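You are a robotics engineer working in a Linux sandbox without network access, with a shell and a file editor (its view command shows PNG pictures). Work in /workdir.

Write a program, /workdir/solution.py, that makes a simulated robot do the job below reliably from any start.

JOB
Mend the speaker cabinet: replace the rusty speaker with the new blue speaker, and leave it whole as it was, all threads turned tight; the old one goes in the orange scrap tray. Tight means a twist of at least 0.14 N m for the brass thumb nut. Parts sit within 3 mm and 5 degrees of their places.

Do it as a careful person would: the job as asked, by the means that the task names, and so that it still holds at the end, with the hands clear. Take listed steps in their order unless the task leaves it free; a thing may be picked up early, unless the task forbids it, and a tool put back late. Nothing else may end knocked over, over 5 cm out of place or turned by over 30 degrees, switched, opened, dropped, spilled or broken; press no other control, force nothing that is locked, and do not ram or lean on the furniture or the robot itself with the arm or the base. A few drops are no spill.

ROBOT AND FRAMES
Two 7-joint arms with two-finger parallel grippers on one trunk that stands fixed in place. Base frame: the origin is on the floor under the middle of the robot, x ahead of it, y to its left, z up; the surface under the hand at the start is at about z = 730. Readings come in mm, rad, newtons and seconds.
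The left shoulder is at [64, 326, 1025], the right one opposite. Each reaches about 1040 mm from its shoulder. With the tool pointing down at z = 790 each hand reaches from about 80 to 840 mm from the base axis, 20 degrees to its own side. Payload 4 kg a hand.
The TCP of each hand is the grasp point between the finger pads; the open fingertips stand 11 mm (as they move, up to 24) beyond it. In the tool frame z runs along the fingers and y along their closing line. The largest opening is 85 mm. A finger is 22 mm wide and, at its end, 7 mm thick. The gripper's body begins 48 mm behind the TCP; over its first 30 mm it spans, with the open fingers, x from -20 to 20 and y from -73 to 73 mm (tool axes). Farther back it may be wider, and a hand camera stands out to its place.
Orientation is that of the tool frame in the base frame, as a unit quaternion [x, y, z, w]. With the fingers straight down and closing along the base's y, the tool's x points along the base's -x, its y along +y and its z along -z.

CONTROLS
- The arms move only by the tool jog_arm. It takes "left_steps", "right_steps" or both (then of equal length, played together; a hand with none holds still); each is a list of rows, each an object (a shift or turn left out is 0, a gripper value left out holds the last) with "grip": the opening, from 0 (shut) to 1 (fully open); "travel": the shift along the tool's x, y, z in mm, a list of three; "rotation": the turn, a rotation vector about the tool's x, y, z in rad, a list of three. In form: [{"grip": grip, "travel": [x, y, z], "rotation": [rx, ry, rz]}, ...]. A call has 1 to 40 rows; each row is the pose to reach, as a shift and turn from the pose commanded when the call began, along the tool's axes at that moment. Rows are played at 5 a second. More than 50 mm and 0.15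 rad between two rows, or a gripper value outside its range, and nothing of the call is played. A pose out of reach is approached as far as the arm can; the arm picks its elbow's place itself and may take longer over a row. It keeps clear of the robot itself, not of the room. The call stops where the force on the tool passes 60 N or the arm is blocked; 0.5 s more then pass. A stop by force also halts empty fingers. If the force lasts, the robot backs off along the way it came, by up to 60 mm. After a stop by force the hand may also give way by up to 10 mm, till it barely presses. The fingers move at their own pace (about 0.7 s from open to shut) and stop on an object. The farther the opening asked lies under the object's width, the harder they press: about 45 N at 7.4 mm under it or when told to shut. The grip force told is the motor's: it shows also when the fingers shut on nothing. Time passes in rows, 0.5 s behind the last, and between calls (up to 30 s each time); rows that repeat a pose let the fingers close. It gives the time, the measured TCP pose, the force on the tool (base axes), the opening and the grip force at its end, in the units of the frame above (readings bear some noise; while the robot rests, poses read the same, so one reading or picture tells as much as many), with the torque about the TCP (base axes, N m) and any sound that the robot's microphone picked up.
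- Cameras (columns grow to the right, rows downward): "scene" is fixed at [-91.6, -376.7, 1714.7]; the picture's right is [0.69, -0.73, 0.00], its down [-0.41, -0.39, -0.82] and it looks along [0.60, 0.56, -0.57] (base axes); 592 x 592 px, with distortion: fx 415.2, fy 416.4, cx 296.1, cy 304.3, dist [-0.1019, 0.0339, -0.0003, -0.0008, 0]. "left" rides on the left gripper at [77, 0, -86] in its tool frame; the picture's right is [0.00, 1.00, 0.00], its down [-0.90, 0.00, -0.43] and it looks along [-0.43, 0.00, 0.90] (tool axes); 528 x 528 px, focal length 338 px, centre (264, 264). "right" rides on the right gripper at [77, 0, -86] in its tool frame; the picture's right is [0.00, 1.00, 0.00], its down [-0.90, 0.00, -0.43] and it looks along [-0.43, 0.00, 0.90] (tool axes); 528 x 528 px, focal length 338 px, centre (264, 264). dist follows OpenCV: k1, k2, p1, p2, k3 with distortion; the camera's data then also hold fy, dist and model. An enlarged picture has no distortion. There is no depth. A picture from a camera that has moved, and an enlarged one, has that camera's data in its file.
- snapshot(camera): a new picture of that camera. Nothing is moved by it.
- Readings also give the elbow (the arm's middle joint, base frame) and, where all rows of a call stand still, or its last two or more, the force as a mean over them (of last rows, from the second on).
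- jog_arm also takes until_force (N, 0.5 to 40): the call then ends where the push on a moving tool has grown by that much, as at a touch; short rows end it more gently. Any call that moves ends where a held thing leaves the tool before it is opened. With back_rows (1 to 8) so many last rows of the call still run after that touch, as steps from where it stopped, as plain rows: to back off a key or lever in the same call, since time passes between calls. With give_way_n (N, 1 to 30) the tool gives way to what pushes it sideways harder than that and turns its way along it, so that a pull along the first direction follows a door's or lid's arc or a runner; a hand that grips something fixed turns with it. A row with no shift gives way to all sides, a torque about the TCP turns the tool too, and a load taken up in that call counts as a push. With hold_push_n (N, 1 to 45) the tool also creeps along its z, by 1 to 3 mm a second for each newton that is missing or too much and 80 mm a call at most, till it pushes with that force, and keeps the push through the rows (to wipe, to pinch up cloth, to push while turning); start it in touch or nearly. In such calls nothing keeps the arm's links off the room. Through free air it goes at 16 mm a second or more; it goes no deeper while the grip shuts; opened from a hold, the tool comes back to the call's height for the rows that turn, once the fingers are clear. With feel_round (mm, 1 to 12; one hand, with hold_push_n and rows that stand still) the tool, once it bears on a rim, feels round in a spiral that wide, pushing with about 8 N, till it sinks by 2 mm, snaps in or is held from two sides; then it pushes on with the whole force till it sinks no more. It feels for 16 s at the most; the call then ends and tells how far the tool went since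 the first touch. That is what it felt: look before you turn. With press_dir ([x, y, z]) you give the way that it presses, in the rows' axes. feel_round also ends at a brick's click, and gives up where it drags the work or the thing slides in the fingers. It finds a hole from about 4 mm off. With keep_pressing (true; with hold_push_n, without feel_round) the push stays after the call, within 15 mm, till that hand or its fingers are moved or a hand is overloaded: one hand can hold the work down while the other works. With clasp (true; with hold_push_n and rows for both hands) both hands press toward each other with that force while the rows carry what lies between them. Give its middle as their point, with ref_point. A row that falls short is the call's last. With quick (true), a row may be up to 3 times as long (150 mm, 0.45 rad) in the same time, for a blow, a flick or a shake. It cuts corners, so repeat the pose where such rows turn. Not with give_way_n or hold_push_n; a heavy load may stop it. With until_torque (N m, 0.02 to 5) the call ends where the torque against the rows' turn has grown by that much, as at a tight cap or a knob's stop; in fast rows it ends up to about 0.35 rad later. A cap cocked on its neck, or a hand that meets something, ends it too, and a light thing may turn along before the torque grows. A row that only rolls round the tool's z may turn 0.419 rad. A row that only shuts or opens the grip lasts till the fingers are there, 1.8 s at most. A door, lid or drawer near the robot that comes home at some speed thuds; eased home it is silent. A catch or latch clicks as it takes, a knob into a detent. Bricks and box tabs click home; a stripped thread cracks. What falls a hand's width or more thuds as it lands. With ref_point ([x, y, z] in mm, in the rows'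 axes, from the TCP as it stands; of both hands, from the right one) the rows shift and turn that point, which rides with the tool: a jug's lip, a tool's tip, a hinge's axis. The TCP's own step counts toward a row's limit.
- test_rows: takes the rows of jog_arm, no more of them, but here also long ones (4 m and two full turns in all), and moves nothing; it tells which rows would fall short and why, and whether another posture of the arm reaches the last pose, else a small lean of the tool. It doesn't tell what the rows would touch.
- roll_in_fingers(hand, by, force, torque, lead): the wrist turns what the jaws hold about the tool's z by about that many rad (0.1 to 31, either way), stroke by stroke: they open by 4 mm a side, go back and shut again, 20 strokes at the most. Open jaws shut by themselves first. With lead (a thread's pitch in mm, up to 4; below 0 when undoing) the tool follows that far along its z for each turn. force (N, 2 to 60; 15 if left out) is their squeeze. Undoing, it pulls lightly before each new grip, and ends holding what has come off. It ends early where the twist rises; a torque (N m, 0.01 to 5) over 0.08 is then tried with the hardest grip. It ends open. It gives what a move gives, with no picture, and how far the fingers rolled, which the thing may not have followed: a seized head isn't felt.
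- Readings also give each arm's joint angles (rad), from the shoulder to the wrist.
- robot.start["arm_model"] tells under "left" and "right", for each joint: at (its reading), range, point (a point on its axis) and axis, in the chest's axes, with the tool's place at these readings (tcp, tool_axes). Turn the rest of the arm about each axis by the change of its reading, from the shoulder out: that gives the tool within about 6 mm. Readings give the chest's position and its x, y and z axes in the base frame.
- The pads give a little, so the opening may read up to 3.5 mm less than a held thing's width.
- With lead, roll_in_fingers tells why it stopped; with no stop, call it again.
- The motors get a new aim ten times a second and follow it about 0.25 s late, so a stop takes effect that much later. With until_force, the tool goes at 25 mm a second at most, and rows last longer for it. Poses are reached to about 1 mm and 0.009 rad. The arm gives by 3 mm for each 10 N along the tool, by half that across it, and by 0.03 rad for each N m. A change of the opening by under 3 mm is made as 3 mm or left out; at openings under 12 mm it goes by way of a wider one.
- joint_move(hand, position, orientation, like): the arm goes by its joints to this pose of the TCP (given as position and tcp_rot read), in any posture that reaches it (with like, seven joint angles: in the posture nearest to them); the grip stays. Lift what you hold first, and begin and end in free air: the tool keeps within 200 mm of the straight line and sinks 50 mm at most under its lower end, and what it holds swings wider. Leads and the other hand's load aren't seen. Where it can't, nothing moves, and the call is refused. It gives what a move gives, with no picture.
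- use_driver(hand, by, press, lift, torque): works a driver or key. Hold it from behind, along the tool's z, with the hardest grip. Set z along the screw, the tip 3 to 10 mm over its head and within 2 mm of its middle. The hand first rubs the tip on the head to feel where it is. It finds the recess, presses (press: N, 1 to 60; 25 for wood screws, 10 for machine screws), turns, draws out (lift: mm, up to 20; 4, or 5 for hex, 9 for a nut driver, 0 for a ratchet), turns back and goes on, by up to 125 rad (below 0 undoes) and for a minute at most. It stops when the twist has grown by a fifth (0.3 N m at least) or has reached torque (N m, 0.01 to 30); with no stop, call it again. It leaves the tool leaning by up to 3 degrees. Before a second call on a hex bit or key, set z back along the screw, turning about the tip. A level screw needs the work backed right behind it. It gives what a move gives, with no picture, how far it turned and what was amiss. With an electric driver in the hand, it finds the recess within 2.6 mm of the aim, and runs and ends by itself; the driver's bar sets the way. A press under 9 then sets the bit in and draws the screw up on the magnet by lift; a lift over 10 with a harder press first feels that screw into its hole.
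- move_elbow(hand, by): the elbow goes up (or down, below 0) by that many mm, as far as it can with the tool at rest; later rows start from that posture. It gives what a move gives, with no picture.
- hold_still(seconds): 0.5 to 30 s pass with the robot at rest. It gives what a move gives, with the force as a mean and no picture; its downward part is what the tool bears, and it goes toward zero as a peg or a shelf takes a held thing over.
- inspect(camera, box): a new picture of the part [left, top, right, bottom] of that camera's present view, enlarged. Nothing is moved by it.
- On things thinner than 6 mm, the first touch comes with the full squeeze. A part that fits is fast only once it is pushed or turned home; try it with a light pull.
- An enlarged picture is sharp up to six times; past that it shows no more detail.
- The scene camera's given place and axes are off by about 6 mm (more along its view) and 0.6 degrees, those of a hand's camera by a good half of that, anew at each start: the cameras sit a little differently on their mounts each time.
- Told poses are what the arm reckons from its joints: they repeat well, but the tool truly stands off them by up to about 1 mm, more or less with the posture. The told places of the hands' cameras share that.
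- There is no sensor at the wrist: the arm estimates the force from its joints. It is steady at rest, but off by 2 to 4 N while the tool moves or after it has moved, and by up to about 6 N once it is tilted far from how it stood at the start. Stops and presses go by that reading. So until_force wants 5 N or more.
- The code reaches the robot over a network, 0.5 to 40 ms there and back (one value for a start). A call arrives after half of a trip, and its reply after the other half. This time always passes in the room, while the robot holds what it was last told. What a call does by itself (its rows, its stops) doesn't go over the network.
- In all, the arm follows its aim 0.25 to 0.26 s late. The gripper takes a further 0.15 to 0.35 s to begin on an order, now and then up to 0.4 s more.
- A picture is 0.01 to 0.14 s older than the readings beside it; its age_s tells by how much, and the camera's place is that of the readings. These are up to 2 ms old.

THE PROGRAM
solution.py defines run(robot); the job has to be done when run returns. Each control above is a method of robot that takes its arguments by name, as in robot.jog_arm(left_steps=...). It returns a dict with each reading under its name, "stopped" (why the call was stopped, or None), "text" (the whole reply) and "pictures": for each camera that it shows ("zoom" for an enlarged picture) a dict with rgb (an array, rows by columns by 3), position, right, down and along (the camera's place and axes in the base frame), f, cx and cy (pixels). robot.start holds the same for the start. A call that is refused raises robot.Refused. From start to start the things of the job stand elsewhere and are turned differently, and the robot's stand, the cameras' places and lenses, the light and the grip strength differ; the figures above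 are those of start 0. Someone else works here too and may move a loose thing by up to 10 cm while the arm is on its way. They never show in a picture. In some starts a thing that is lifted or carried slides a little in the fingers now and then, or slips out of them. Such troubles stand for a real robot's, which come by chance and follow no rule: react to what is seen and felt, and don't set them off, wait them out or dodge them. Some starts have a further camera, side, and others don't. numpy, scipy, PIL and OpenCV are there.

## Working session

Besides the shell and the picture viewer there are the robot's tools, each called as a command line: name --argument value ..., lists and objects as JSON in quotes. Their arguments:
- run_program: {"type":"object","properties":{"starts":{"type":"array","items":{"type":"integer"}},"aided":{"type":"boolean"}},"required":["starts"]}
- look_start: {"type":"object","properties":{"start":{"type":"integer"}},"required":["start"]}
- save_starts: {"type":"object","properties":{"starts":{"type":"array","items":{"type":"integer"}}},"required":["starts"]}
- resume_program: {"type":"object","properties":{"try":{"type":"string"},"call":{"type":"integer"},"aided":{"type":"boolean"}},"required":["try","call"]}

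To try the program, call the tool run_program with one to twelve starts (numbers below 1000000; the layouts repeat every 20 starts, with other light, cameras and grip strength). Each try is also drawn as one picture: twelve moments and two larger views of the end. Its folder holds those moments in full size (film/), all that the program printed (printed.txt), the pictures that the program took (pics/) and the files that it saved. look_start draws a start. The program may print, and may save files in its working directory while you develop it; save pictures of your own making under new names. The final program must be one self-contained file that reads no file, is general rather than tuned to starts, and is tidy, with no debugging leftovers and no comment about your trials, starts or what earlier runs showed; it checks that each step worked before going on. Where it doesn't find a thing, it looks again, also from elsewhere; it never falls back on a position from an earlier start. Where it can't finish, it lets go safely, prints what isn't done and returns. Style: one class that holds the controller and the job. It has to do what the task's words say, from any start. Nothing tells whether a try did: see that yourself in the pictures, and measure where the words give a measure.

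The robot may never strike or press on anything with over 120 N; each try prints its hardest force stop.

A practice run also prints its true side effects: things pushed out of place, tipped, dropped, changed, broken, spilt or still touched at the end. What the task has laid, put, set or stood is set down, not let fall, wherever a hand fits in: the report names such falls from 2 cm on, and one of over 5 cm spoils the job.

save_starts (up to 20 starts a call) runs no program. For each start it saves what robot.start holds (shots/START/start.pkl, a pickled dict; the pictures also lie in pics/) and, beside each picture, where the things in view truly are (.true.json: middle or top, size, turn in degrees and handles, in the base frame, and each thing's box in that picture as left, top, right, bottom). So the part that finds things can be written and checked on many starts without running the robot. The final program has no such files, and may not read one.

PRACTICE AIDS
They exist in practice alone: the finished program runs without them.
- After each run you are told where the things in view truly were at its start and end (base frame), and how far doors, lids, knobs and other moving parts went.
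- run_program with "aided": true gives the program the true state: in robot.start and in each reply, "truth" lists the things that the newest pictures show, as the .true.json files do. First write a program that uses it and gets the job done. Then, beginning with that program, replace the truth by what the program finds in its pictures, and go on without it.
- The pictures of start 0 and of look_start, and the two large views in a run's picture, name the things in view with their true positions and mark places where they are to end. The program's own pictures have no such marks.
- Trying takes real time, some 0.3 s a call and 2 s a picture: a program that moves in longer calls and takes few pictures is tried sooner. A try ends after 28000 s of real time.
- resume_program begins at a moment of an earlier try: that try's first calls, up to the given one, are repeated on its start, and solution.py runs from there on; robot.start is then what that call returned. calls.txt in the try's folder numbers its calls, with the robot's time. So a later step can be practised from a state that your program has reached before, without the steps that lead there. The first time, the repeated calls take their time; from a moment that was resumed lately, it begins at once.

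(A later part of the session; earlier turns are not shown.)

```bash
cd /workdir && sed -n 155,175p runs/010_start2/printed.txt | cut -c1-260; echo ...; sed -n 420,450p runs/010_start2/printed.txt | cut -c1-260; echo; echo == 8;  sed -n 40,50p runs/010_start8/printed.txt | cut -c1-260; sed -n 96,110p runs/010_start8/printed.txt | cut -c1-260; sed -n 235,297p runs/010_start8/printed.txt | cut -c1-260
```

```text
 370.0 roll  [632.9  90.2 801. ] 132/0 err [ 0.9 -0.8  0.9] [-0.4 -0.1  0.1] F [-1.5, -1.7, -0.7] Tz -0.03 g 18.5 24.3 q4,7 1.147 -2.136 
 371.9 grip  [632.   91.2 800.5] 132/0 err [0.  0.2 0.4] [-0.  -0.1  0. ] F [-0.8, -0.6, -0.7] Tz -0.04 g 29.6 0.0 q4,7 1.148 -2.138 
 376.9 roll  [633.   91.4 800.2] -178/0 err [1.  0.4 0.1] [-0.2 -0.  -0. ] F [-0.2, 1.6, 0.5] Tz -0.02 g 29.6 0.1 q4,7 1.094 2.185 
 378.7 grip  [632.7  90.7 801.2] -178/0 err [ 0.7 -0.3  1.1] [-0.2 -0.  -0. ] F [-0.5, 1.5, 0.1] Tz -0.14 g 18.9 26.5 q4,7 1.091 2.185 
 383.9 roll  [632.9  90.7 802.2] 132/0 err [ 0.9 -0.3  1.4] [ 0.1 -0.4  0. ] F [-1.2, -1.6, -0.9] Tz -0.12 g 18.5 25.3 q4,7 1.147 -2.21 
 384.9 move  [632.8  91.1 806. ] 132/0 err [0.8 0.1 0.2] [ 0.1 -0.4 -0.1] F [-0.1, -1.0, -1.7] Tz -0.16 g 18.5 24.3 q4,7 1.143 -2.21 
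turns 6.027777777777778
 386.2 grip  [632.8  91.1 805.9] 132/0 err [0.8 0.1 0.1] [ 0.1 -0.4 -0.1] F [-0.2, -0.9, -1.7] Tz -0.16 g 18.5 45.0 q4,7 1.143 -2.21 
 387.0 move  [631.7  91.5 836.6] 132/0 err [-0.3  0.5  0.8] [ 0.1 -0.4 -0.1] F [-0.2, 0.4, -0.7] Tz -0.07 g 18.5 44.4 q4,7 1.121 -2.229 
    true brass thumb nut [631.0, 92.0, 813.0] -72.0 0
 387.9 move  [632.1  90.9 863.1] 132/0 err [ 0.1 -0.1  1.1] [-0.  -0.4 -0.1] F [0.0, -1.5, -0.7] Tz -0.05 g 18.5 44.8 q4,7 1.089 -2.248 
 390.2 move  [610.  244.4 861.9] 64/0 err [0. 0. 0.] [-0.3  0.1 -0. ] F [0.6, -1.5, -0.6] Tz 0.07 g 0.0 16.9 q4,7 1.381 -0.834 ['stopped in row 9 (left hand): the held thing left the tool; the commanded pose is now the measured one']
 392.3 move  [590.4 389.3 786.8] 64/0 err [ 0.4 -0.7  0.8] [-0.1 -0.1 -0. ] F [0.1, -2.3, -0.9] Tz -0.03 g 0.0 36.3 q4,7 1.534 -0.508 
    true brass thumb nut [590.0, 450.0, 754.0] 154.0 0
 395.1 move  [589.3 390.3 766.6] 64/0 err [-0.7  0.3  0.6] [-0.1 -0.1 -0. ] F [0.2, -1.1, 0.0] Tz 0.05 g 0.0 35.8 q4,7 1.548 -0.475 
 396.2 grip  [589.4 390.2 766.7] 64/0 err [-0.6  0.2  0.7] [-0.1 -0.1 -0. ] F [-0.8, -0.6, -0.1] Tz 0.07 g 31.9 0.0 q4,7 1.548 -0.476 
 398.1 move  [590.1 389.8 869.3] 64/0 err [ 0.1 -0.2 -0.7] [-0.1  0.1 -0. ] F [-1.1, 0.4, -0.3] Tz 0.07 g 31.9 0.0 q4,7 1.466 -0.569 
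nut [730.  91. 774.] 0 -174.6321518966233 135.3678481033767
 402.8 move  [683.4 191.4 868.7] -95/0 err [ 0.1  0.7 -1.3] [ 0.3 -0.2  0. ] F [0.1, 1.0, -0.7] Tz 0.09 g 31.9 0.0 q4,7 0.944 1.47 
 405.4 move  [729.3  91.  869.5] -175/0 err [-0.7  0.  -0.5] [-0.1  0.1  0.1] F [-0.4, 0.5, -1.7] Tz 0.01 g 31.9 0.2 q4,7 0.29 2.677 
 406.1 move  [731.4  91.4 834.1] -175/0 err [1.4 0.4 2.1] [-0.2 -0.2  0.1] F [-0.2, -0.5, -1.5] Tz -0.13 g 31.9 0.1 q4,7 0.387 2.669 
...
 899.0 move  [729.9 189.8 870.2] -29/0 err [-0.1 -0.2  0.2] [-0.1 -0.2 -0. ] F [1.5, -0.3, -0.9] Tz 0.08 g 27.9 0.0 q4,7 0.637 0.501 ['stops so far: 1']
nut [632.  92. 779.] 0 -177.59140913736138 132.40859086263862
 900.8 move  [588.9 389.6 869.9] 0/0 err [-1.1 -0.4 -0.1] [-0.3 -0.3  0.2] F [0.7, -0.4, 0.7] Tz 0.03 g 35.9 0.0 q4,7 1.48 0.579 ['stops so far: 1']
 901.8 move  [589.6 390.1 812.1] 0/0 err [-0.4  0.1  0.1] [-0.1 -0.1  0.2] F [0.6, -0.8, 0.3] Tz -0.04 g 35.9 0.1 q4,7 1.525 0.616 ['stops so far: 1']
    true brass thumb nut [603.0, 234.0, 767.0] -145.0 90
 906.0 move  [596.1 312.8 794.7] 0/0 err [-0.3 -0.1  0.5] [-0.3 -0.2  0.2] F [-0.2, -0.1, -0.2] Tz 0.15 g 35.9 0.6 q4,7 1.525 0.49 ['stops so far: 1', "stopped in row 10 (left hand): the force on the tool changed by as much as was asked; the commanded pose now
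 907.2 grip  [596.  312.8 794.7] 0/0 err [-0.4 -0.1  0.5] [-0.2 -0.2  0.2] F [-0.3, -0.2, -1.0] Tz 0.15 g 0.0 35.2 q4,7 1.525 0.49 ['stops so far: 1']
 909.1 move  [603.3 234.5 862.3] 0/0 err [0.3 0.5 0.3] [0.1 0.1 0.1] F [0.7, 1.0, -0.4] Tz 0.02 g 0.0 35.4 q4,7 1.398 0.265 ['stops so far: 1']
 913.9 move  [632.3  91.4 862.8] 132/0 err [ 0.3 -0.6  0.8] [-0.1  0.   0.2] F [0.3, -0.3, 0.1] Tz 0.04 g 0.0 36.0 q4,7 1.086 -2.175 ['stops so far: 1']
 914.7 move  [633.   91.8 839.4] 132/0 err [ 1.  -0.2  1.4] [-0.1  0.   0.1] F [0.0, -0.7, -0.7] Tz -0.03 g 0.0 36.1 q4,7 1.108 -2.161 ['stops so far: 1']
 915.5 move  [631.2  92.2 836.8] 132/0 err [-0.8  0.2 -1.2] [-0.2  0.1  0.2] F [0.0, -1.2, -0.1] Tz -0.04 g 0.0 35.7 q4,7 1.119 -2.157 ['stops so far: 1']
 916.2 move  [632.4  91.2 838.6] 132/0 err [ 0.4 -0.8  0.6] [0.3 0.  0.2] F [0.0, 0.5, -1.2] Tz 0.03 g 0.0 35.4 q4,7 1.107 -2.168 ['stops so far: 1']
    true brass thumb nut [632.0, 188.0, 774.0] -93.0 0
lost
nut [730.  92. 779.] 0 -174.55625328848873 135.44374671151127
 920.2 move  [590.5 329.4 871.6] 0/0 err [ 0.5 -0.6  1.6] [ 0.1 -0.2 -0.1] F [1.0, 0.1, -1.2] Tz -0.04 g 35.9 0.0 q4,7 1.482 0.463 ['stops so far: 1']
 921.3 move  [590.3 330.1 813.6] 0/0 err [0.3 0.1 1.6] [ 0.2 -0.1  0.1] F [-0.7, 0.1, -0.2] Tz -0.08 g 35.9 0.0 q4,7 1.536 0.501 ['stops so far: 1']
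    true brass thumb nut [590.0, 330.0, 754.0] 145.0 0
 923.4 move  [590.6 329.9 777.7] 0/0 err [ 0.6 -0.1  1.7] [ 0.2 -0.1  0.1] F [-0.8, -0.8, 0.5] Tz -0.01 g 35.9 0.2 q4,7 1.555 0.524 ['stops so far: 1']
 924.8 grip  [591.1 329.9 777.8] 0/0 err [ 1.1 -0.1  1.8] [ 0.2 -0.2  0.1] F [-0.8, -0.8, -0.4] Tz -0.03 g 19.1 44.5 q4,7 1.555 0.524 ['stops so far: 1']
 925.9 move  [590.9 329.7 864.5] 0/0 err [0. 0. 0.] [ 0.2 -0.2 -0. ] F [-0.3, -0.7, -1.9] Tz -0.02 g 0.0 36.2 q4,7 1.489 0.457 ['stops so far: 1', 'stopped in row 2 (left hand): the held thing left the tool; the commanded pose is now the measured one']
 930.0 move  [729.6  92.  861.4] 135/0 err [-0.4  0.  -0.6] [0.  0.1 0. ] F [0.4, -0.5, -0.7] Tz -0.09 g 0.0 36.2 q4,7 0.34 -2.539 ['stops so far: 1']
 930.9 move  [730.   92.  838.4] 135/0 err [0.  0.  0.4] [-0.2  0.1 -0.1] F [-0.3, -0.1, -1.3] Tz -0.11 g 0.0 36.4 q4,7 0.417 -2.499 ['stops so far: 1']
    true brass thumb nut [730.0, 188.0, 774.0] -94.0 0
lost
 935.6 move  [651.9 153.2 899.9] -25/25 err [-0.5 -0.1  0.4] [ 0.1 -0.2 -0. ] F [1.0, 0.1, -0.9] Tz 0.03 g 85.3 0.1 q4,7 1.639 0.75 ['stops so far: 1']
    true cream speaker cabinet [670.0, 139.0, 779.0] -90.0 0
 937.6 move  [683.9 424.9 905.9] 0/25 err [ 0.2 -0.1  0.4] [-0.3  0.  -0.3] F [0.9, -0.7, -0.1] Tz 0.13 g 85.3 0.0 q4,7 1.578 0.784 ['stops so far: 1']
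    true brown back panel [715.0, 424.0, 757.0] -90.0 0
 940.7 move  [715.6 423.1 820.6] 90/0 err [ 0.6 -0.9  0.6] [-0.1  0.1 -0.1] F [1.1, 1.0, -0.1] Tz 0.08 g 38.9 0.0 q4,7 0.873 -1.045 ['stops so far: 1']
    true brown back panel [715.0, 424.0, 757.0] -90.0 0

== 8
  70.2 move  [632.3 189.4 870. ] -169/0 err [0.3 0.4 0. ] [ 0.2 -0.1  0.1] F [-0.6, -3.3, -0.5] Tz -0.03 g 32.0 0.1 q4,7 1.18 2.244 
  71.0 move  [632.2 189.2 831.4] -169/0 err [ 0.2  0.2 -0.6] [ 0.1 -0.1  0.1] F [-0.7, -2.2, -0.8] Tz -0.06 g 32.0 0.0 q4,7 1.223 2.218 
    true brass thumb nut [632.0, 189.0, 774.0] -90.0 0
  73.1 move  [632.1 189.4 795.2] -169/0 err [ 0.1  0.4 -0.8] [0.1 0.  0.2] F [-2.0, -1.3, 0.3] Tz -0.05 g 32.0 0.0 q4,7 1.251 2.199 
  75.0 grip  [632.3 188.9 795.3] -169/0 err [ 0.3 -0.1 -0.7] [0.1 0.  0.2] F [-1.6, -1.2, 0.7] Tz -0.17 g 19.1 41.1 q4,7 1.251 2.197 
  76.8 roll  [633.7 189.1 795.1] -114/0 err [0. 0. 0.] [-0.1 -0.2 -0. ] F [-0.1, -2.5, -2.3] Tz 0.05 g 19.1 20.2 q4,7 1.262 1.525 ['stopped in row 3 (left hand): the held thing left the tool; the commanded pose is now the measured one']
  78.0 grip  [633.7 189.1 795.2] -114/0 err [0.  0.  0.1] [-0.1 -0.2 -0. ] F [-0.2, -1.8, -2.4] Tz 0.09 g 29.0 0.0 q4,7 1.262 1.525 
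  79.4 roll  [634.  189.3 795.9] -169/0 err [0.3 0.2 0.8] [-0.1 -0.1 -0. ] F [-0.6, -2.4, -2.3] Tz -0.07 g 29.0 0.1 q4,7 1.243 2.121 
  80.7 grip  [634.1 188.  796. ] -169/0 err [ 0.4 -1.1  0.9] [-0.2 -0.3 -0.1] F [1.5, -3.4, -0.6] Tz -0.14 g 18.5 31.0 q4,7 1.244 2.121 
  85.7 roll  [632.2 188.5 794.4] 141/0 err [-1.5 -0.6 -1.4] [0.2 0.2 0.3] F [-2.7, -2.4, -2.7] Tz -0.15 g 18.5 31.0 q4,7 1.29 -2.166 
  86.8 grip  [633.6 188.7 796.8] 141/0 err [-0.1 -0.4  1. ] [-0.2 -0.2 -0.2] F [0.7, -1.9, -1.4] Tz -0.02 g 29.0 0.1 q4,7 1.293 -2.155 
 215.8 grip  [633.  188.6 803.1] 141/0 err [-0.7 -0.5  1.1] [-0.2  0.2 -0.3] F [-1.0, -1.1, -2.8] Tz -0.04 g 29.0 0.1 q4,7 1.288 -2.046 
 220.8 roll  [633.7 189.6 803. ] -169/0 err [0.  0.5 1. ] [-0.1 -0.1 -0.1] F [-1.2, -1.8, -2.5] Tz -0.02 g 29.0 0.1 q4,7 1.239 2.161 
turns 9.472222222222221
 221.9 grip  [634.  188.1 802.7] -169/0 err [ 0.3 -1.   0.7] [-0.2 -0.1 -0.2] F [0.0, -4.3, -3.5] Tz -0.08 g 19.5 40.9 q4,7 1.241 2.161 
 222.7 move  [630.8 190.1 822. ] -169/0 err [ -2.9   1.  -10. ] [ 0.1  0.5 -0.4] F [-0.5, -2.4, -17.2] Tz -0.09 g 19.5 40.3 q4,7 1.227 2.178 
    true brass thumb nut [630.0, 191.0, 792.0] 139.0 5
 223.4 move  [630.9 189.3 861.5] -169/0 err [-1.1  0.3 -0.5] [ 0.2  0.3 -0. ] F [-0.4, -1.0, -15.8] Tz -0.11 g 19.5 41.2 q4,7 1.19 2.196 
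 224.9 move  [623.7 246.3 862.6] -139/0 err [0. 0. 0.] [ 0.  -0.1  0. ] F [-2.4, -1.7, -2.3] Tz -0.02 g 0.0 29.2 q4,7 1.283 1.773 ['stopped in row 4 (left hand): the held thing left the tool; the commanded pose is now the measured one']
 226.9 move  [609.  454.9 834.1] -140/0 err [0. 0. 0.] [-0.6 -2.3  0. ] F [-0.6, -1.0, -1.2] Tz 0.0 g 0.0 29.5 q4,7 1.386 2.117 ['stops so far: 1, the hardest at 72 N', 'stopped in row 7 (left hand): the force on the tool passed its limit at 72 N (the readings
    true brass thumb nut [581.0, 409.0, 781.0] 108.0 5
 228.5 move  [606.6 457.  827.2] -140/0 err [-0.9 -2.2 -1.6] [-0.2 -0.1 -0.1] F [-1.3, -4.2, -3.7] Tz 0.01 g 0.0 29.3 q4,7 1.351 2.131 ['stops so far: 1, the hardest at 72 N', "stopped in row 5 (left hand): the force on the tool changed by as much as was asked
 229.8 grip  [607.1 454.5 828.5] -140/0 err [-0.4 -4.7 -0.3] [-0.6  0.  -0.2] F [-1.7, -7.3, -1.0] Tz 0.08 g 32.0 0.1 q4,7 1.347 2.133 ['stops so far: 1, the hardest at 72 N']
 230.8 move  [590.1 508.  870.3] -140/0 err [ 0.1 -2.   0.3] [-0.4 -0.2 -0.1] F [0.7, -2.0, -3.2] Tz -0.05 g 32.0 0.1 q4,7 1.316 2.257 ['stops so far: 1, the hardest at 72 N']
nut [730. 189. 774.] 0 -166.88434814197453 143.11565185802547
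 233.0 move  [728.4 186.4 870.6] -167/0 err [-1.6 -2.6  0.6] [-0.2  0.1 -0.4] F [-0.2, -2.3, -0.9] Tz -0.16 g 32.0 0.0 q4,7 0.599 2.45 ['stops so far: 1, the hardest at 72 N']
 550.3 move  [590.3 329.3 822.7] 0/0 err [0. 0. 0.] [-0.3 -0.6  0. ] F [-4.2, -1.9, 3.8] Tz -0.03 g 0.0 30.8 q4,7 1.539 0.497 ['stops so far: 3, the hardest at 86 N', 'stopped in row 2 (left hand): the force on the tool passed its limit at 73 N (the readings a
    true brass thumb nut [586.0, 336.0, 786.0] -127.0 3
 551.4 move  [590.3 329.4 822.8] 0/0 err [-0.   0.1  0. ] [-0.3 -0.5  0. ] F [-2.9, -1.8, 1.0] Tz -0.02 g 0.0 30.7 q4,7 1.536 0.494 ['stops so far: 3, the hardest at 86 N', "stopped in row 3 (left hand): the force on the tool changed by as much as was asked; t
 552.7 grip  [590.3 329.3 822.6] 0/0 err [-0.   0.  -0.2] [ 0.  -0.1  0. ] F [-0.3, -1.8, -2.1] Tz 0.06 g 32.0 0.0 q4,7 1.529 0.487 ['stops so far: 3, the hardest at 86 N']
 554.4 move  [590.1 330.2 869.8] 0/0 err [ 0.1  0.2 -0.2] [ 0.  -0.1  0. ] F [-1.4, -0.5, -2.3] Tz -0.01 g 32.0 0.0 q4,7 1.484 0.443 ['stops so far: 3, the hardest at 86 N']
 556.2 move  [652.4 153.3 899.6] -25/25 err [ 0.  -0.   0.1] [-0.1 -0.3 -0.1] F [-1.5, -2.1, -2.7] Tz 0.24 g 85.1 0.1 q4,7 1.641 0.787 ['stops so far: 3, the hardest at 86 N']
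    true rusty speaker [577.0, 405.0, 791.0] -128.0 3
 558.3 move  [ 533.4 -135.9  944.8] -45/30 err [-1.1  0.6 -1.3] [-0.1 -0.4  0.1] F [-2.3, -1.8, -4.6] Tz 0.25 g 85.1 0.1 q4,7 1.52 0.476 ['stops so far: 3, the hardest at 86 N']
    true orange scrap tray [568.0, -170.0, 756.0] -90.0 0
plan 651.706662783484 5 -47.0 15
 562.3 move  [575.2 405.2 866.8] 5/15 err [ 0.8  0.4 -0.4] [-0.2 -0.2 -0.1] F [-2.2, -0.9, -2.2] Tz 0.01 g 85.1 0.0 q4,7 1.829 0.717 ['stops so far: 3, the hardest at 86 N']
    true rusty speaker [577.0, 405.0, 791.0] -128.0 3
 565.0 move  [574.4 404.7 812.5] 5/15 err [-0.  -0.1 -0.7] [-0.2 -0.1 -0.1] F [-2.3, -1.9, -1.2] Tz 0.1 g 85.1 0.1 q4,7 1.876 0.824 ['stops so far: 3, the hardest at 86 N']
 566.9 grip  [574.  406.3 814.2] 5/15 err [-0.4  1.5  1. ] [-1.7 -0.4  0.1] F [-5.4, -0.8, 1.6] Tz 0.61 g 54.1 40.1 q4,7 1.874 0.85 ['stops so far: 3, the hardest at 86 N']
 568.0 move  [573.9 406.  814.4] 5/15 err [-0.5  1.2 -4.8] [-1.6 -0.4  0.2] F [-0.6, 1.9, -10.1] Tz 0.04 g 54.1 39.8 q4,7 1.874 0.843 ['stops so far: 3, the hardest at 86 N']
 569.2 move  [574.3 403.9 817.6] 5/15 err [-0.1 -0.9 -7.6] [-0.5  0.1 -0.1] F [0.3, -1.8, -19.5] Tz 0.08 g 54.1 39.2 q4,7 1.869 0.808 ['stops so far: 3, the hardest at 86 N']
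 570.5 move  [574.7 405.8 829.7] 5/15 err [ 0.3  1.  -1.5] [-0.1  0.  -0. ] F [-0.5, -0.9, -19.5] Tz 0.03 g 54.1 39.9 q4,7 1.859 0.777 ['stops so far: 3, the hardest at 86 N']
 572.4 move  [575.2 406.  836.5] 5/15 err [ 0.8  1.2 -0.7] [-0.1 -0.1 -0. ] F [-2.5, -1.0, -18.6] Tz -0.14 g 54.1 38.9 q4,7 1.855 0.766 ['stops so far: 3, the hardest at 86 N']
 573.5 move  [574.4 405.7 886.2] 5/15 err [-0.   0.9 -1. ] [-0.1  0.1 -0.2] F [-1.0, -2.2, -23.3] Tz 0.01 g 54.1 39.2 q4,7 1.806 0.684 ['stops so far: 3, the hardest at 86 N']
    true rusty speaker [577.0, 406.0, 862.0] -128.0 1
 579.2 move  [ 557.3 -155.7  832.6] -47/15 err [0. 0. 0.] [4.  2.4 0. ] F [0.0, -1.8, -14.0] Tz -0.02 g 54.1 39.3 q4,7 1.009 0.335 ['stops so far: 4, the hardest at 86 N', 'stopped in row 23 (left hand): the arm was blocked; the commanded pose is now the measu
 579.9 move  [ 565.7 -166.2  832.9] -47/15 err [-0.5  1.9 -4.3] [0.8 0.2 0. ] F [-3.6, 0.6, -15.4] Tz 0.11 g 54.1 39.4 q4,7 1.052 0.363 ['stops so far: 4, the hardest at 86 N']
    true rusty speaker [568.0, -168.0, 810.0] 180.0 0
 581.1 move  [ 566.8 -168.1  833. ] -47/15 err [0.6 0.  0. ] [ 0.4 -0.1  0. ] F [-2.3, -0.6, -12.4] Tz 0.1 g 54.1 39.3 q4,7 1.056 0.363 ['stops so far: 4, the hardest at 86 N', "stopped in row 3 (left hand): the force on the tool changed by as much as was aske
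 583.2 grip  [ 566.5 -168.8  830.8] -47/15 err [ 0.3 -0.7 -2.2] [ 0.4 -0.1  0. ] F [-2.0, -1.4, -2.1] Tz 0.13 g 85.1 0.0 q4,7 1.054 0.361 ['stops so far: 4, the hardest at 86 N']
 584.1 move  [ 565.9 -168.2  885.4] -47/15 err [-0.3 -0.1 -1.8] [ 0.4 -0.1  0. ] F [-1.4, -2.9, -1.4] Tz 0.2 g 85.1 0.1 q4,7 0.995 0.325 ['stops so far: 4, the hardest at 86 N']
    true rusty speaker [570.0, -171.0, 810.0] 180.0 0
 586.3 move  [650.8 152.3 853.4] -25/25 err [-1.4 -1.1 -1.1] [-0.2  0.2 -0. ] F [-2.0, -3.7, -3.7] Tz 0.13 g 85.1 0.0 q4,7 1.677 0.834 ['stops so far: 4, the hardest at 86 N']
 587.3 still [651.3 153.2 853.4] -25/25 err [-0.9 -0.2 -1.1] [0.1 0.1 0.1] F [-1.8, -2.0, -2.5] Tz 0.08 g 85.1 0.1 q4,7 1.677 0.831 ['stops so far: 4, the hardest at 86 N']
    true cream speaker cabinet [570.0, -160.0, 807.0] 180.0 0
 589.1 move  [675.1 -95.2 933.4] -35/40 err [-0.2 -0.5 -1.7] [ 0.5 -0.1  0.2] F [-2.3, -3.7, -2.5] Tz 0.52 g 85.1 0.0 q4,7 1.401 0.595 ['stops so far: 4, the hardest at 86 N']
    true new blue speaker [759.0, -155.0, 766.0] -79.0 0
plan 678.4413838730381 -35 -46.0 35
 590.6 move  [ 754.2 -152.4  865.5] -35/35 err [-0.1 -0.7 -2.2] [ 0.1 -0.2  0. ] F [-3.3, -2.1, -4.2] Tz 0.3 g 85.1 0.1 q4,7 0.846 0.363 ['stops so far: 4, the hardest at 86 N']
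    true new blue speaker [759.0, -155.0, 766.0] -79.0 0
 593.8 move  [ 754.4 -152.6  817.4] -35/35 err [ 0.1 -0.9  0. ] [-0.6  0.  -0.2] F [-3.3, -1.9, -2.5] Tz 0.37 g 85.1 0.0 q4,7 0.883 0.417 ['stops so far: 4, the hardest at 86 N', "stopped in row 7 (left hand): the force on the tool changed by as much as was as
 596.3 grip  [ 754.1 -151.8  817.1] -35/35 err [-0.2 -0.1 -0.3] [-0.3 -0.2  0. ] F [-3.1, -2.2, -2.6] Tz 0.29 g 0.0 31.8 q4,7 0.888 0.407 ['stops so far: 4, the hardest at 86 N']
 597.8 move  [ 754.  -151.8  888.1] -35/35 err [-0.3 -0.1  0.4] [-0.1 -0.  -0.1] F [-2.9, -3.6, -3.2] Tz 0.39 g 0.0 32.3 q4,7 0.826 0.332 ['stops so far: 4, the hardest at 86 N']
    true new blue speaker [759.0, -155.0, 766.0] -79.0 0
 600.0 move  [ 575.9 -156.2  887.7] -46/35 err [-1.1 -0.3  0. ] [-0.2 -0.3 -0. ] F [-2.8, -3.2, -2.8] Tz 0.43 g 0.0 32.2 q4,7 1.511 0.679 ['stops so far: 4, the hardest at 86 N']
 600.9 move  [ 576.8 -156.9  859.8] -46/35 err [-0.2 -1.  12.1] [-0.6 -0.7 -0. ] F [-5.3, 1.7, 11.6] Tz 0.17 g 0.0 31.4 q4,7 1.534 0.738 ['stops so far: 4, the hardest at 86 N']
 601.6 move  [ 577.1 -157.1  859.7] -46/35 err [ 0.1 -1.2 12. ] [-0.8 -0.5 -0.1] F [-11.4, 4.9, 26.0] Tz 0.28 g 0.0 30.6 q4,7 1.531 0.738 ['stops so far: 4, the hardest at 86 N']
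 602.3 move  [ 577.7 -157.5  859.4] -46/35 err [ 0.7 -1.6 11.7] [-0.2 -0.4 -0.1] F [-15.7, 8.1, 39.6] Tz 0.31 g 0.0 30.9 q4,7 1.517 0.719 ['stops so far: 4, the hardest at 86 N']
    true new blue speaker [759.0, -155.0, 766.0] -79.0 0
 603.9 move  [ 378.1 -159.   805.9] -57/35 err [-20.9   1.9 -29.8] [ 2.4  1.9 -0.8] F [-24.1, 1.5, -8.7] Tz 0.4 g 0.0 32.0 q4,7 1.946 0.812 ['stops so far: 4, the hardest at 86 N']
 604.6 move  [ 407.2 -160.   836.9] -57/35 err [8.2 0.9 1.2] [-0.5  0.2  0.4] F [-14.2, -0.8, -9.0] Tz 0.34 g 0.0 31.5 q4,7 1.929 0.812 ['stops so far: 4, the hardest at 86 N']
 605.5 move  [ 400.1 -160.3  835.6] -57/35 err [ 1.1  0.6 -0.1] [ 0.  -0.4 -0.1] F [-14.3, -1.7, -9.8] Tz 0.34 g 0.0 32.2 q4,7 1.943 0.81 ['stops so far: 4, the hardest at 86 N']
    true new blue speaker [759.0, -155.0, 766.0] -79.0 0
 606.8 move  [ 384.7 -161.4  826.3] -57/35 err [-14.3  -0.5   0. ] [ 0.8  0.3 -1.3] F [-14.9, -3.0, -10.1] Tz 0.11 g 0.0 31.8 q4,7 1.955 0.864 ['stops so far: 4, the hardest at 86 N', "stopped in row 4 (left hand): the force on the tool changed by as much as w
 607.9 still [ 384.9 -161.3  826.3] -57/35 err [-14.1  -0.4   0. ] [ 0.8  0.6 -1.4] F [-14.8, -2.4, -11.1] Tz 0.09 g 0.0 31.7 q4,7 1.953 0.866 ['stops so far: 4, the hardest at 86 N']
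    true new blue speaker [759.0, -155.0, 766.0] -79.0 0
 609.0 move  [ 384.1 -160.9  825.8] -57/35 err [-14.9  -0.    4.5] [ 0.6  0.2 -1.4] F [-17.2, -0.3, -4.2] Tz 0.16 g 0.0 32.1 q4,7 1.958 0.862 ['stops so far: 4, the hardest at 86 N']
 610.1 move  [ 381.8 -162.6  822. ] -57/35 err [-17.2  -1.7   5.7] [ 0.6 -0.  -1.7] F [-18.9, -1.0, -0.7] Tz 0.02 g 0.0 32.3 q4,7 1.962 0.857 ['stops so far: 4, the hardest at 86 N']
 611.3 move  [ 379.5 -163.3  817.4] -57/35 err [-19.5  -2.4   6.1] [ 0.7 -0.1 -1.7] F [-23.3, -0.3, 0.9] Tz 0.2 g 0.0 32.1 q4,7 1.967 0.852 ['stops so far: 4, the hardest at 86 N']
 612.0 move  [ 385.  -160.1  822.3] -57/35 err [-14.    0.8  -4. ] [ 1.1  0.7 -1.3] F [-14.7, -1.7, -16.3] Tz 0.21 g 0.0 32.3 q4,7 1.953 0.859 ['stops so far: 4, the hardest at 86 N']
 612.7 move  [ 386.4 -159.4  826.1] -57/35 err [-12.6   1.5  -4.2] [ 1.2  0.6 -1.1] F [-13.6, -0.9, -16.0] Tz 0.25 g 0.0 31.5 q4,7 1.951 0.859 ['stops so far: 4, the hardest at 86 N']
 613.5 move  [ 385.7 -159.1  825.9] -57/35 err [-13.3   1.8  -0.4] [ 1.   0.4 -1.1] F [-15.2, 0.3, -11.2] Tz 0.32 g 0.0 32.0 q4,7 1.955 0.855 ['stops so far: 4, the hardest at 86 N']
 615.9 grip  [ 369.9 -162.7  821.4] -57/35 err [-29.1  -1.8  -4.9] [ 1.4  1.2 -1.4] F [-18.0, -5.5, -5.7] Tz 0.54 g 84.2 0.2 q4,7 1.963 0.845 ['stops so far: 4, the hardest at 86 N']
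 617.0 move  [ 398.1 -161.1  904.3] -57/35 err [-0.9 -0.2  8. ] [ 0.2 -0.6 -0.2] F [-2.1, -2.1, -1.4] Tz 0.34 g 85.1 0.1 q4,7 1.897 0.78 ['heard: thud, thud', 'stops so far: 4, the hardest at 86 N']
 620.3 move  [652.5 152.3 865.7] -25/25 err [ 0.3 -1.1 11.2] [ 0.2 -0.4 -0.5] F [-2.4, -0.9, -1.8] Tz 0.13 g 85.1 0.0 q4,7 1.67 0.799 ['stops so far: 4, the hardest at 86 N']
 621.3 still [652.5 152.4 865.8] -25/25 err [ 0.3 -1.  11.3] [ 0.2 -0.4 -0.5] F [-2.7, -1.1, -2.0] Tz 0.15 g 85.1 0.1 q4,7 1.67 0.799 ['stops so far: 4, the hardest at 86 N']
    true new blue speaker [759.0, -155.0, 766.0] -79.0 0
   not seen cream
```

```bash
cd /workdir && sed -n 112,124p runs/010_start9/printed.txt | cut -c1-230; echo ...; sed -n 333,346p runs/010_start9/printed.txt | cut -c1-230; echo; echo == 19;  sed -n 262,310p runs/010_start19/printed.txt | cut -c1-230; sed -n 368,380p runs/010_start19/printed.txt | cut -c1-230
```

```text
 268.4 roll  [729.9 188.  802.4] 143/0 err [-0.1 -1.   1.6] [0.  0.  0.2] F [0.6, 2.3, 0.5] Tz 0.02 g 18.2 24.4 q4,7 0.73 -2.419 
 269.4 move  [729.7 188.2 807.1] 143/0 err [-0.3 -0.8  1.3] [0.  0.  0.1] F [1.5, 2.5, -1.3] Tz -0.01 g 18.2 23.9 q4,7 0.728 -2.419 
turns 6.027777777777778
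 270.3 grip  [729.7 188.2 807. ] 143/0 err [-0.3 -0.8  1.2] [0.  0.  0.1] F [1.5, 2.5, -1.4] Tz 0.0 g 18.2 44.0 q4,7 0.728 -2.419 
 271.0 move  [729.7 188.6 836.8] 143/0 err [-0.3 -0.4  1. ] [0.  0.1 0.2] F [1.1, 1.7, -1.0] Tz -0.2 g 18.2 44.4 q4,7 0.689 -2.436 
    true brass thumb nut [730.0, 189.0, 813.0] -61.0 0
 271.8 move  [729.  189.3 863.3] 143/0 err [-1.   0.3  1.3] [0.  0.1 0.2] F [1.7, 3.0, -1.6] Tz 0.07 g 18.2 44.1 q4,7 0.653 -2.452 
 275.7 move  [602.8 424.1 862.5] 14/0 err [0. 0. 0.] [-0.2  0.1 -0. ] F [1.7, 1.3, 0.1] Tz -0.05 g 0.0 12.3 q4,7 1.393 0.175 ['stopped in row 17 (left hand): the held thing left the tool; the commanded pose is now the measured one
 276.6 move  [590.2 449.9 785.6] 14/0 err [ 0.2 -0.1 -0.4] [-0.3  0.2 -0. ] F [1.3, 2.1, -0.1] Tz 0.03 g 0.0 35.7 q4,7 1.484 0.257 
    true brass thumb nut [619.0, 398.0, 754.0] -173.0 0
 278.6 move  [589.8 450.4 765.9] 14/0 err [-0.2  0.4 -0.1] [-0.1  0.1  0.1] F [1.8, 2.7, 0.7] Tz 0.09 g 0.0 35.7 q4,7 1.494 0.264 
 279.9 grip  [589.7 450.4 765.8] 14/0 err [-0.3  0.4 -0.2] [-0.1  0.1  0.1] F [1.3, 2.5, 0.2] Tz 0.11 g 32.0 0.0 q4,7 1.494 0.265 
 281.2 move  [590.3 449.7 870.5] 14/0 err [ 0.3 -0.3  0.5] [-0.1  0.1  0.1] F [1.2, 2.3, -0.3] Tz -0.1 g 32.0 0.0 q4,7 1.414 0.208 
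...
nut [730. 189. 779.] 0 -166.88434814197453 143.11565185802547
 715.0 move  [590.8 450.1 870.6] 0/0 err [0.8 0.1 0.6] [-0.3 -0.2 -0.3] F [1.0, 1.4, -0.4] Tz 0.02 g 35.8 0.1 q4,7 1.422 0.644 
 716.0 move  [590.5 450.6 812.2] 0/0 err [0.5 0.6 0.2] [-0.1 -0.1 -0.2] F [2.4, 2.2, -0.3] Tz 0.04 g 35.8 0.0 q4,7 1.48 0.696 
    true brass thumb nut [619.0, 398.0, 754.0] -173.0 0
 719.0 move  [610.9 414.9 788.9] 0/0 err [ 1.4 -0.1  1.2] [-0.2 -0.2 -0.2] F [0.8, 2.1, 2.0] Tz -0.11 g 35.8 0.7 q4,7 1.44 0.625 ["stopped in row 6 (left hand): the force on the tool changed by as much as was asked; the commanded 
 720.1 grip  [611.1 415.  789.9] 0/0 err [1.6 0.  2.2] [ 0.1  0.  -0.3] F [1.1, 1.3, 3.6] Tz -0.11 g 0.0 34.3 q4,7 1.435 0.616 
 720.9 move  [619.1 399.8 854.6] -0/0 err [0. 0. 0.] [0.2 0.1 0. ] F [1.2, 0.9, -1.4] Tz -0.11 g 0.0 34.7 q4,7 1.354 0.529 ['stopped in row 2 (left hand): the held thing left the tool; the commanded pose is now the measured one']
 725.1 move  [729.9 189.3 862. ] 143/0 err [-0.1  0.3  0. ] [0.3 0.  0.2] F [0.7, 2.2, 1.2] Tz -0.05 g 0.0 34.5 q4,7 0.646 -2.405 
 725.8 move  [730.5 188.8 839.1] 143/0 err [ 0.5 -0.2  1.1] [0.  0.  0.1] F [0.0, 1.3, 0.2] Tz 0.07 g 0.0 34.5 q4,7 0.688 -2.375 
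 726.6 move  [729.5 189.1 836.5] 143/0 err [-0.5  0.1 -1.5] [0.1 0.1 0.1] F [-0.1, 0.8, -0.7] Tz 0.04 g 0.0 34.5 q4,7 0.698 -2.372 
 727.3 move  [730.1 188.7 838.6] 143/0 err [ 0.1 -0.3  0.6] [0.1 0.1 0.1] F [0.6, 1.2, -0.6] Tz 0.07 g 0.0 34.9 q4,7 0.689 -2.375 
    true brass thumb nut [632.0, 190.0, 774.0] -88.0 0
lost
nut [632.  91. 779.] 0 -177.67674124603582 132.32325875396418

== 19
 594.4 move  [ 566.5 -219.6  888. ] -45/15 err [ 0.3 -1.4  0.8] [-0.1  0.1 -0.1] F [-2.2, -0.2, -4.2] Tz 0.03 g 54.1 45.2 q4,7 0.742 -0.028 
 595.4 move  [ 567.  -219.7  838.6] -45/15 err [ 0.8 -1.5  1.4] [-0.1  0.   0. ] F [-2.2, -0.8, -4.3] Tz 0.16 g 54.1 44.9 q4,7 0.813 -0.03 
    true rusty speaker [570.0, -223.0, 807.0] -180.0 1
 598.5 move  [ 566.4 -219.9  801.8] -45/15 err [ 0.2 -1.7  0. ] [-0.2 -0.1  0. ] F [-1.0, 0.4, -2.7] Tz 0.04 g 54.1 45.8 q4,7 0.852 -0.031 ["stopped in row 12 (left hand): the force on the tool changed by as much as was asked; the
 599.6 grip  [ 566.3 -219.9  802. ] -45/15 err [ 0.1 -1.7  0.2] [-0.1  0.   0. ] F [-2.3, 0.2, 0.0] Tz 0.1 g 85.3 0.2 q4,7 0.85 -0.031 
 600.5 move  [ 566.2 -218.9  886.8] -45/15 err [ 0.  -0.7 -0.4] [-0.1  0.   0. ] F [-1.7, -1.8, -1.8] Tz 0.05 g 85.3 0.0 q4,7 0.75 -0.033 
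    true rusty speaker [570.0, -223.0, 770.0] -180.0 0
 603.4 move  [652.7 100.8 853.6] -25/25 err [ 0.5 -2.6 -0.9] [-0.1  0.1  0. ] F [-2.4, -0.7, -0.7] Tz 0.14 g 85.3 0.1 q4,7 1.604 0.155 
 604.4 still [652.6 100.8 853.5] -25/25 err [ 0.4 -2.6 -1. ] [-0.1  0.1  0. ] F [-2.3, -0.3, -0.6] Tz 0.12 g 85.3 0.1 q4,7 1.604 0.155 
    true cream speaker cabinet [670.0, 89.0, 779.0] -90.0 0
 606.9 move  [ 676.1 -145.1  934.1] -35/40 err [ 0.8 -0.4 -1. ] [-0.1  0.  -0.1] F [-3.0, -1.6, -1.1] Tz 0.34 g 85.3 0.1 q4,7 1.262 -0.031 
    true new blue speaker [789.0, -217.0, 766.0] 161.0 0
plan 690.9853337554832 -35 -106.0 45
 609.1 move  [ 784.2 -214.2  866.7] -35/45 err [ 1.  -1.3 -0.2] [-0.3 -0.1 -0. ] F [-1.1, -0.7, 0.1] Tz 0.03 g 85.3 0.1 q4,7 0.723 -0.024 
    true new blue speaker [789.0, -217.0, 766.0] 161.0 0
 612.4 move  [ 784.2 -213.8  796.7] -35/45 err [ 1.  -0.9 -0.2] [-0.2 -0.1 -0.1] F [-2.3, -0.2, 1.4] Tz 0.32 g 85.3 0.2 q4,7 0.745 -0.024 
 614.5 grip  [ 784.1 -213.7  797. ] -35/45 err [ 0.9 -0.8  0.1] [-0.2  0.1 -0.1] F [-2.7, -0.1, 2.0] Tz 0.13 g 53.7 45.5 q4,7 0.744 -0.023 
 616.5 move  [ 770.8 -203.4  808.6] -35/45 err [0. 0. 0.] [3.  4.1 0. ] F [-1.1, -1.1, -3.5] Tz 0.26 g 53.7 44.9 q4,7 0.714 -0.026 ['stops so far: 1', 'stopped in row 5 (left hand): the arm was blocked; the commanded pose is now t
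    true new blue speaker [774.0, -205.0, 776.0] 161.0 5
 620.7 move  [684.   93.6 890.7] -106/45 err [ 1.1 -2.2  3.8] [-0.2 -0.5 -0.1] F [-1.5, -0.2, -2.8] Tz 0.35 g 52.7 43.3 q4,7 0.705 1.588 ['stops so far: 1']
 622.3 move  [685.1  94.4 851.1] -106/45 err [ 2.2 -1.4  4.2] [-0.2 -0.5 -0.1] F [-0.9, 0.1, -3.2] Tz 0.25 g 52.7 43.4 q4,7 0.728 1.625 ['stops so far: 1']
 623.1 move  [682.8  96.5 847.3] -106/45 err [-0.1  0.7  0.4] [-0.4  0.1 -0. ] F [-0.8, 1.1, -3.2] Tz 0.32 g 52.7 43.7 q4,7 0.73 1.625 ['stops so far: 1']
 623.8 move  [682.7  95.5 846.9] -106/45 err [-0.2 -0.3 -0. ] [ 0.  0. -0.] F [-1.6, 1.0, -3.0] Tz 0.21 g 52.7 43.0 q4,7 0.73 1.623 ['stops so far: 1']
    true new blue speaker [676.0, 71.0, 833.0] -134.0 110
 625.7 move  [687.3 113.3 835.5] -62/45 err [-0.6 -0.5  0.6] [0.1 0.  0.2] F [-1.2, -0.2, -2.6] Tz 0.12 g 52.7 43.4 q4,7 1.548 1.042 ['stops so far: 1']
 626.4 move  [688.2 113.8 834.1] -62/45 err [ 0.3  0.  -0.8] [ 0.1 -0.2  0.1] F [-1.5, 0.4, -2.9] Tz 0.26 g 52.7 43.5 q4,7 1.548 1.045 ['stops so far: 1']
    true new blue speaker [701.0, 91.0, 821.0] -86.0 113
 628.4 move  [688.8 113.8 826.1] -62/45 err [0.9 0.  0. ] [-0.1 -0.8 -0. ] F [-1.8, -0.7, -0.6] Tz 0.26 g 52.7 43.3 q4,7 1.557 1.058 ['stops so far: 1', "stopped in row 7 (left hand): the force on the tool changed by as much as wa
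 629.5 still [688.1 114.1 826.7] -62/45 err [0.2 0.3 0.6] [-0.2 -0.5 -0.1] F [-1.8, -0.9, -0.4] Tz 0.27 g 52.7 43.1 q4,7 1.553 1.059 ['stops so far: 1']
    true new blue speaker [701.0, 91.0, 813.0] -86.0 114
 630.6 move  [688.5 114.1 824.7] -62/45 err [0.6 0.3 3.6] [-0.5 -1.4 -0. ] F [-3.9, 1.0, 4.6] Tz 0.23 g 52.7 43.1 q4,7 1.564 1.072 ['stops so far: 1']
 631.7 move  [689.1 114.7 821.5] -62/45 err [1.2 0.9 5.4] [-0.5 -1.6 -0. ] F [-4.1, 1.0, 6.4] Tz 0.45 g 52.7 43.9 q4,7 1.567 1.075 ['stops so far: 1']
 632.8 move  [688.6 115.4 816.6] -62/45 err [0.7 1.6 5.5] [-0.7 -1.8  0.1] F [-4.3, 1.1, 7.3] Tz 0.35 g 53.0 44.2 q4,7 1.571 1.08 ['stops so far: 1']
 633.7 move  [688.5 113.3 825.8] -62/45 err [ 0.6 -0.5 -0.3] [-0.  -0.2 -0.1] F [-1.8, -0.9, -3.3] Tz 0.2 g 53.0 44.0 q4,7 1.548 1.051 ['stops so far: 1']
 634.4 move  [688.4 113.3 829.3] -62/45 err [ 0.5 -0.5 -0.8] [-0.  -0.3  0. ] F [-2.0, -0.2, -2.5] Tz 0.03 g 53.0 43.5 q4,7 1.548 1.049 ['stops so far: 1']
 635.1 move  [688.1 114.2 826.1] -62/45 err [0.2 0.4 0. ] [-0.  -0.3  0. ] F [-2.0, -0.8, -3.6] Tz 0.34 g 53.0 44.1 q4,7 1.55 1.052 ['stops so far: 1']
 636.4 grip  [688.4 113.4 826.6] -62/45 err [ 0.5 -0.4  0.5] [-0.  -0.3  0. ] F [0.1, -1.7, 1.2] Tz -0.08 g 85.3 0.1 q4,7 1.548 1.051 ['stops so far: 1']
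 638.1 move  [688.  113.9 895.5] -62/45 err [ 0.1  0.1 -0.6] [-0.  -0.3  0. ] F [-0.5, -0.8, 0.3] Tz 0.03 g 85.3 0.1 q4,7 1.52 1.0 ['stops so far: 1']
 639.9 move  [652.5 103.  854.2] -25/25 err [ 0.3 -0.4 -0.3] [ 0.  -0.3  0.1] F [-1.7, -0.2, 0.0] Tz 0.14 g 85.3 0.2 q4,7 1.613 0.133 ['stops so far: 1']
 640.9 still [652.5 103.3 853.4] -25/25 err [ 0.3 -0.1 -1.1] [ 0.  -0.3 -0.1] F [-2.0, 0.2, 0.5] Tz 0.2 g 85.3 0.0 q4,7 1.614 0.133 ['stops so far: 1']
    true new blue speaker [698.0, 90.0, 794.0] -61.0 127
    true cream speaker cabinet [670.0, 91.0, 779.0] -90.0 0
 643.7 move  [559.3 369.  893.5] 0/25 err [ 0.7 -1.  -1. ] [ 0.  -0.5 -0.1] F [-1.8, -0.7, -0.7] Tz -0.04 g 85.3 0.1 q4,7 2.035 0.223 ['stops so far: 1']
nut [632. 140. 779.] 0 -173.3748273554674 136.6251726445326
 646.3 move  [589.9 459.9 870.1] 0/0 err [-0.1 -0.1  0.1] [ 0.1 -0.5 -0.1] F [-1.8, -0.4, -0.3] Tz 0.13 g 35.7 0.0 q4,7 1.407 0.274 ['stops so far: 1']
 647.2 move  [591.1 460.1 811.3] 0/0 err [ 1.1  0.1 -0.7] [ 0.  -0.2 -0.1] F [-0.8, 0.0, -1.2] Tz 0.01 g 35.7 0.0 q4,7 1.457 0.279 ['stops so far: 1']
    true brass thumb nut [591.0, 460.0, 754.0] 157.0 0
 649.1 move  [592.  459.6 775.6] 0/0 err [ 1.  -0.4 -0.4] [ 0.1 -0.5 -0.1] F [-2.1, 0.1, -0.9] Tz 0.16 g 35.7 0.0 q4,7 1.477 0.279 ['stops so far: 1']
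 650.5 grip  [591.9 459.6 775.4] 0/0 err [ 0.9 -0.4 -0.6] [ 0.1 -0.3 -0.1] F [-2.3, 0.1, -0.8] Tz 0.15 g 18.0 46.2 q4,7 1.477 0.279 ['stops so far: 1']
 789.0 move  [632.7 139.7 795.2] -173/0 err [ 0.7 -0.3 -0.8] [-0.2 -0.4  0. ] F [0.3, 0.3, -1.2] Tz 0.16 g 29.2 0.0 q4,7 1.189 2.093 ['stops so far: 1']
 794.1 roll  [632.5 139.2 795.8] 137/0 err [ 0.5 -0.8 -0.2] [-0.1 -0.1 -0.2] F [-1.9, 0.1, -1.0] Tz 0.09 g 29.2 0.2 q4,7 1.237 -2.093 ['stops so far: 1']
 795.4 grip  [632.6 139.3 795.6] 137/0 err [ 0.6 -0.7 -0.4] [-0.1 -0.1 -0.2] F [-2.1, 0.2, -0.9] Tz 0.09 g 13.3 0.1 q4,7 1.236 -2.093 ['stops so far: 1']
turns 8.61111111111111
 796.8 grip  [632.6 139.3 795.7] 137/0 err [ 0.6 -0.7 -0.3] [-0.1 -0.1 -0.2] F [-2.0, 0.2, -0.8] Tz 0.09 g 29.2 0.1 q4,7 1.236 -2.093 ['stops so far: 1']
    true brass thumb nut [636.0, 176.0, 767.0] 24.0 90
 798.7 roll  [633.  139.4 796.6] 27/0 err [ 1.  -0.6  0.6] [-0.3 -0.2 -0.3] F [-0.2, 0.0, -2.1] Tz -0.11 g 29.2 0.0 q4,7 1.203 -0.92 ['stops so far: 1']
 799.4 move  [632.8 139.9 796.1] 27/0 err [ 0.8 -0.1  0.1] [-0.2 -0.1  0.1] F [0.0, -0.5, -2.4] Tz -0.12 g 29.2 0.0 q4,7 1.201 -0.922 ['stops so far: 1']
 800.7 grip  [633.2 139.5 798.4] 27/0 err [ 1.2 -0.5  2.4] [-0.3 -0.1  0.1] F [-0.8, -0.3, 3.4] Tz -0.08 g 0.0 36.3 q4,7 1.201 -0.922 ['stops so far: 1']
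 802.0 move  [632.9 139.4 798.4] 21/0 err [0. 0. 0.] [-0.1 -0.2  0. ] F [-1.5, 0.2, 0.4] Tz 0.02 g 0.0 35.5 q4,7 1.203 -0.838 ['stops so far: 1', 'stopped in row 3 (left hand): the held thing left the tool; the commanded pose is n
 803.2 grip  [632.8 139.4 798.3] 21/0 err [-0.1  0.  -0.1] [-0.1 -0.2  0. ] F [-1.8, 0.5, 0.4] Tz 0.04 g 28.9 0.0 q4,7 1.203 -0.838 ['stops so far: 1']
    true brass thumb nut [636.0, 176.0, 767.0] 24.0 90
 806.1 rif   [632.8 139.4 798.4] 21/0 err [0. 0. 0.] [-0.1 -0.2  0. ] F [-2.2, 0.3, 0.4] Tz -0.05 g 0.0 36.6 q4,7 1.203 -0.838 ['stops so far: 1', 'fingers rolled: 0.0', 'strokes: 0', 'stopped: the jaws are shut, and hold nothing'
```

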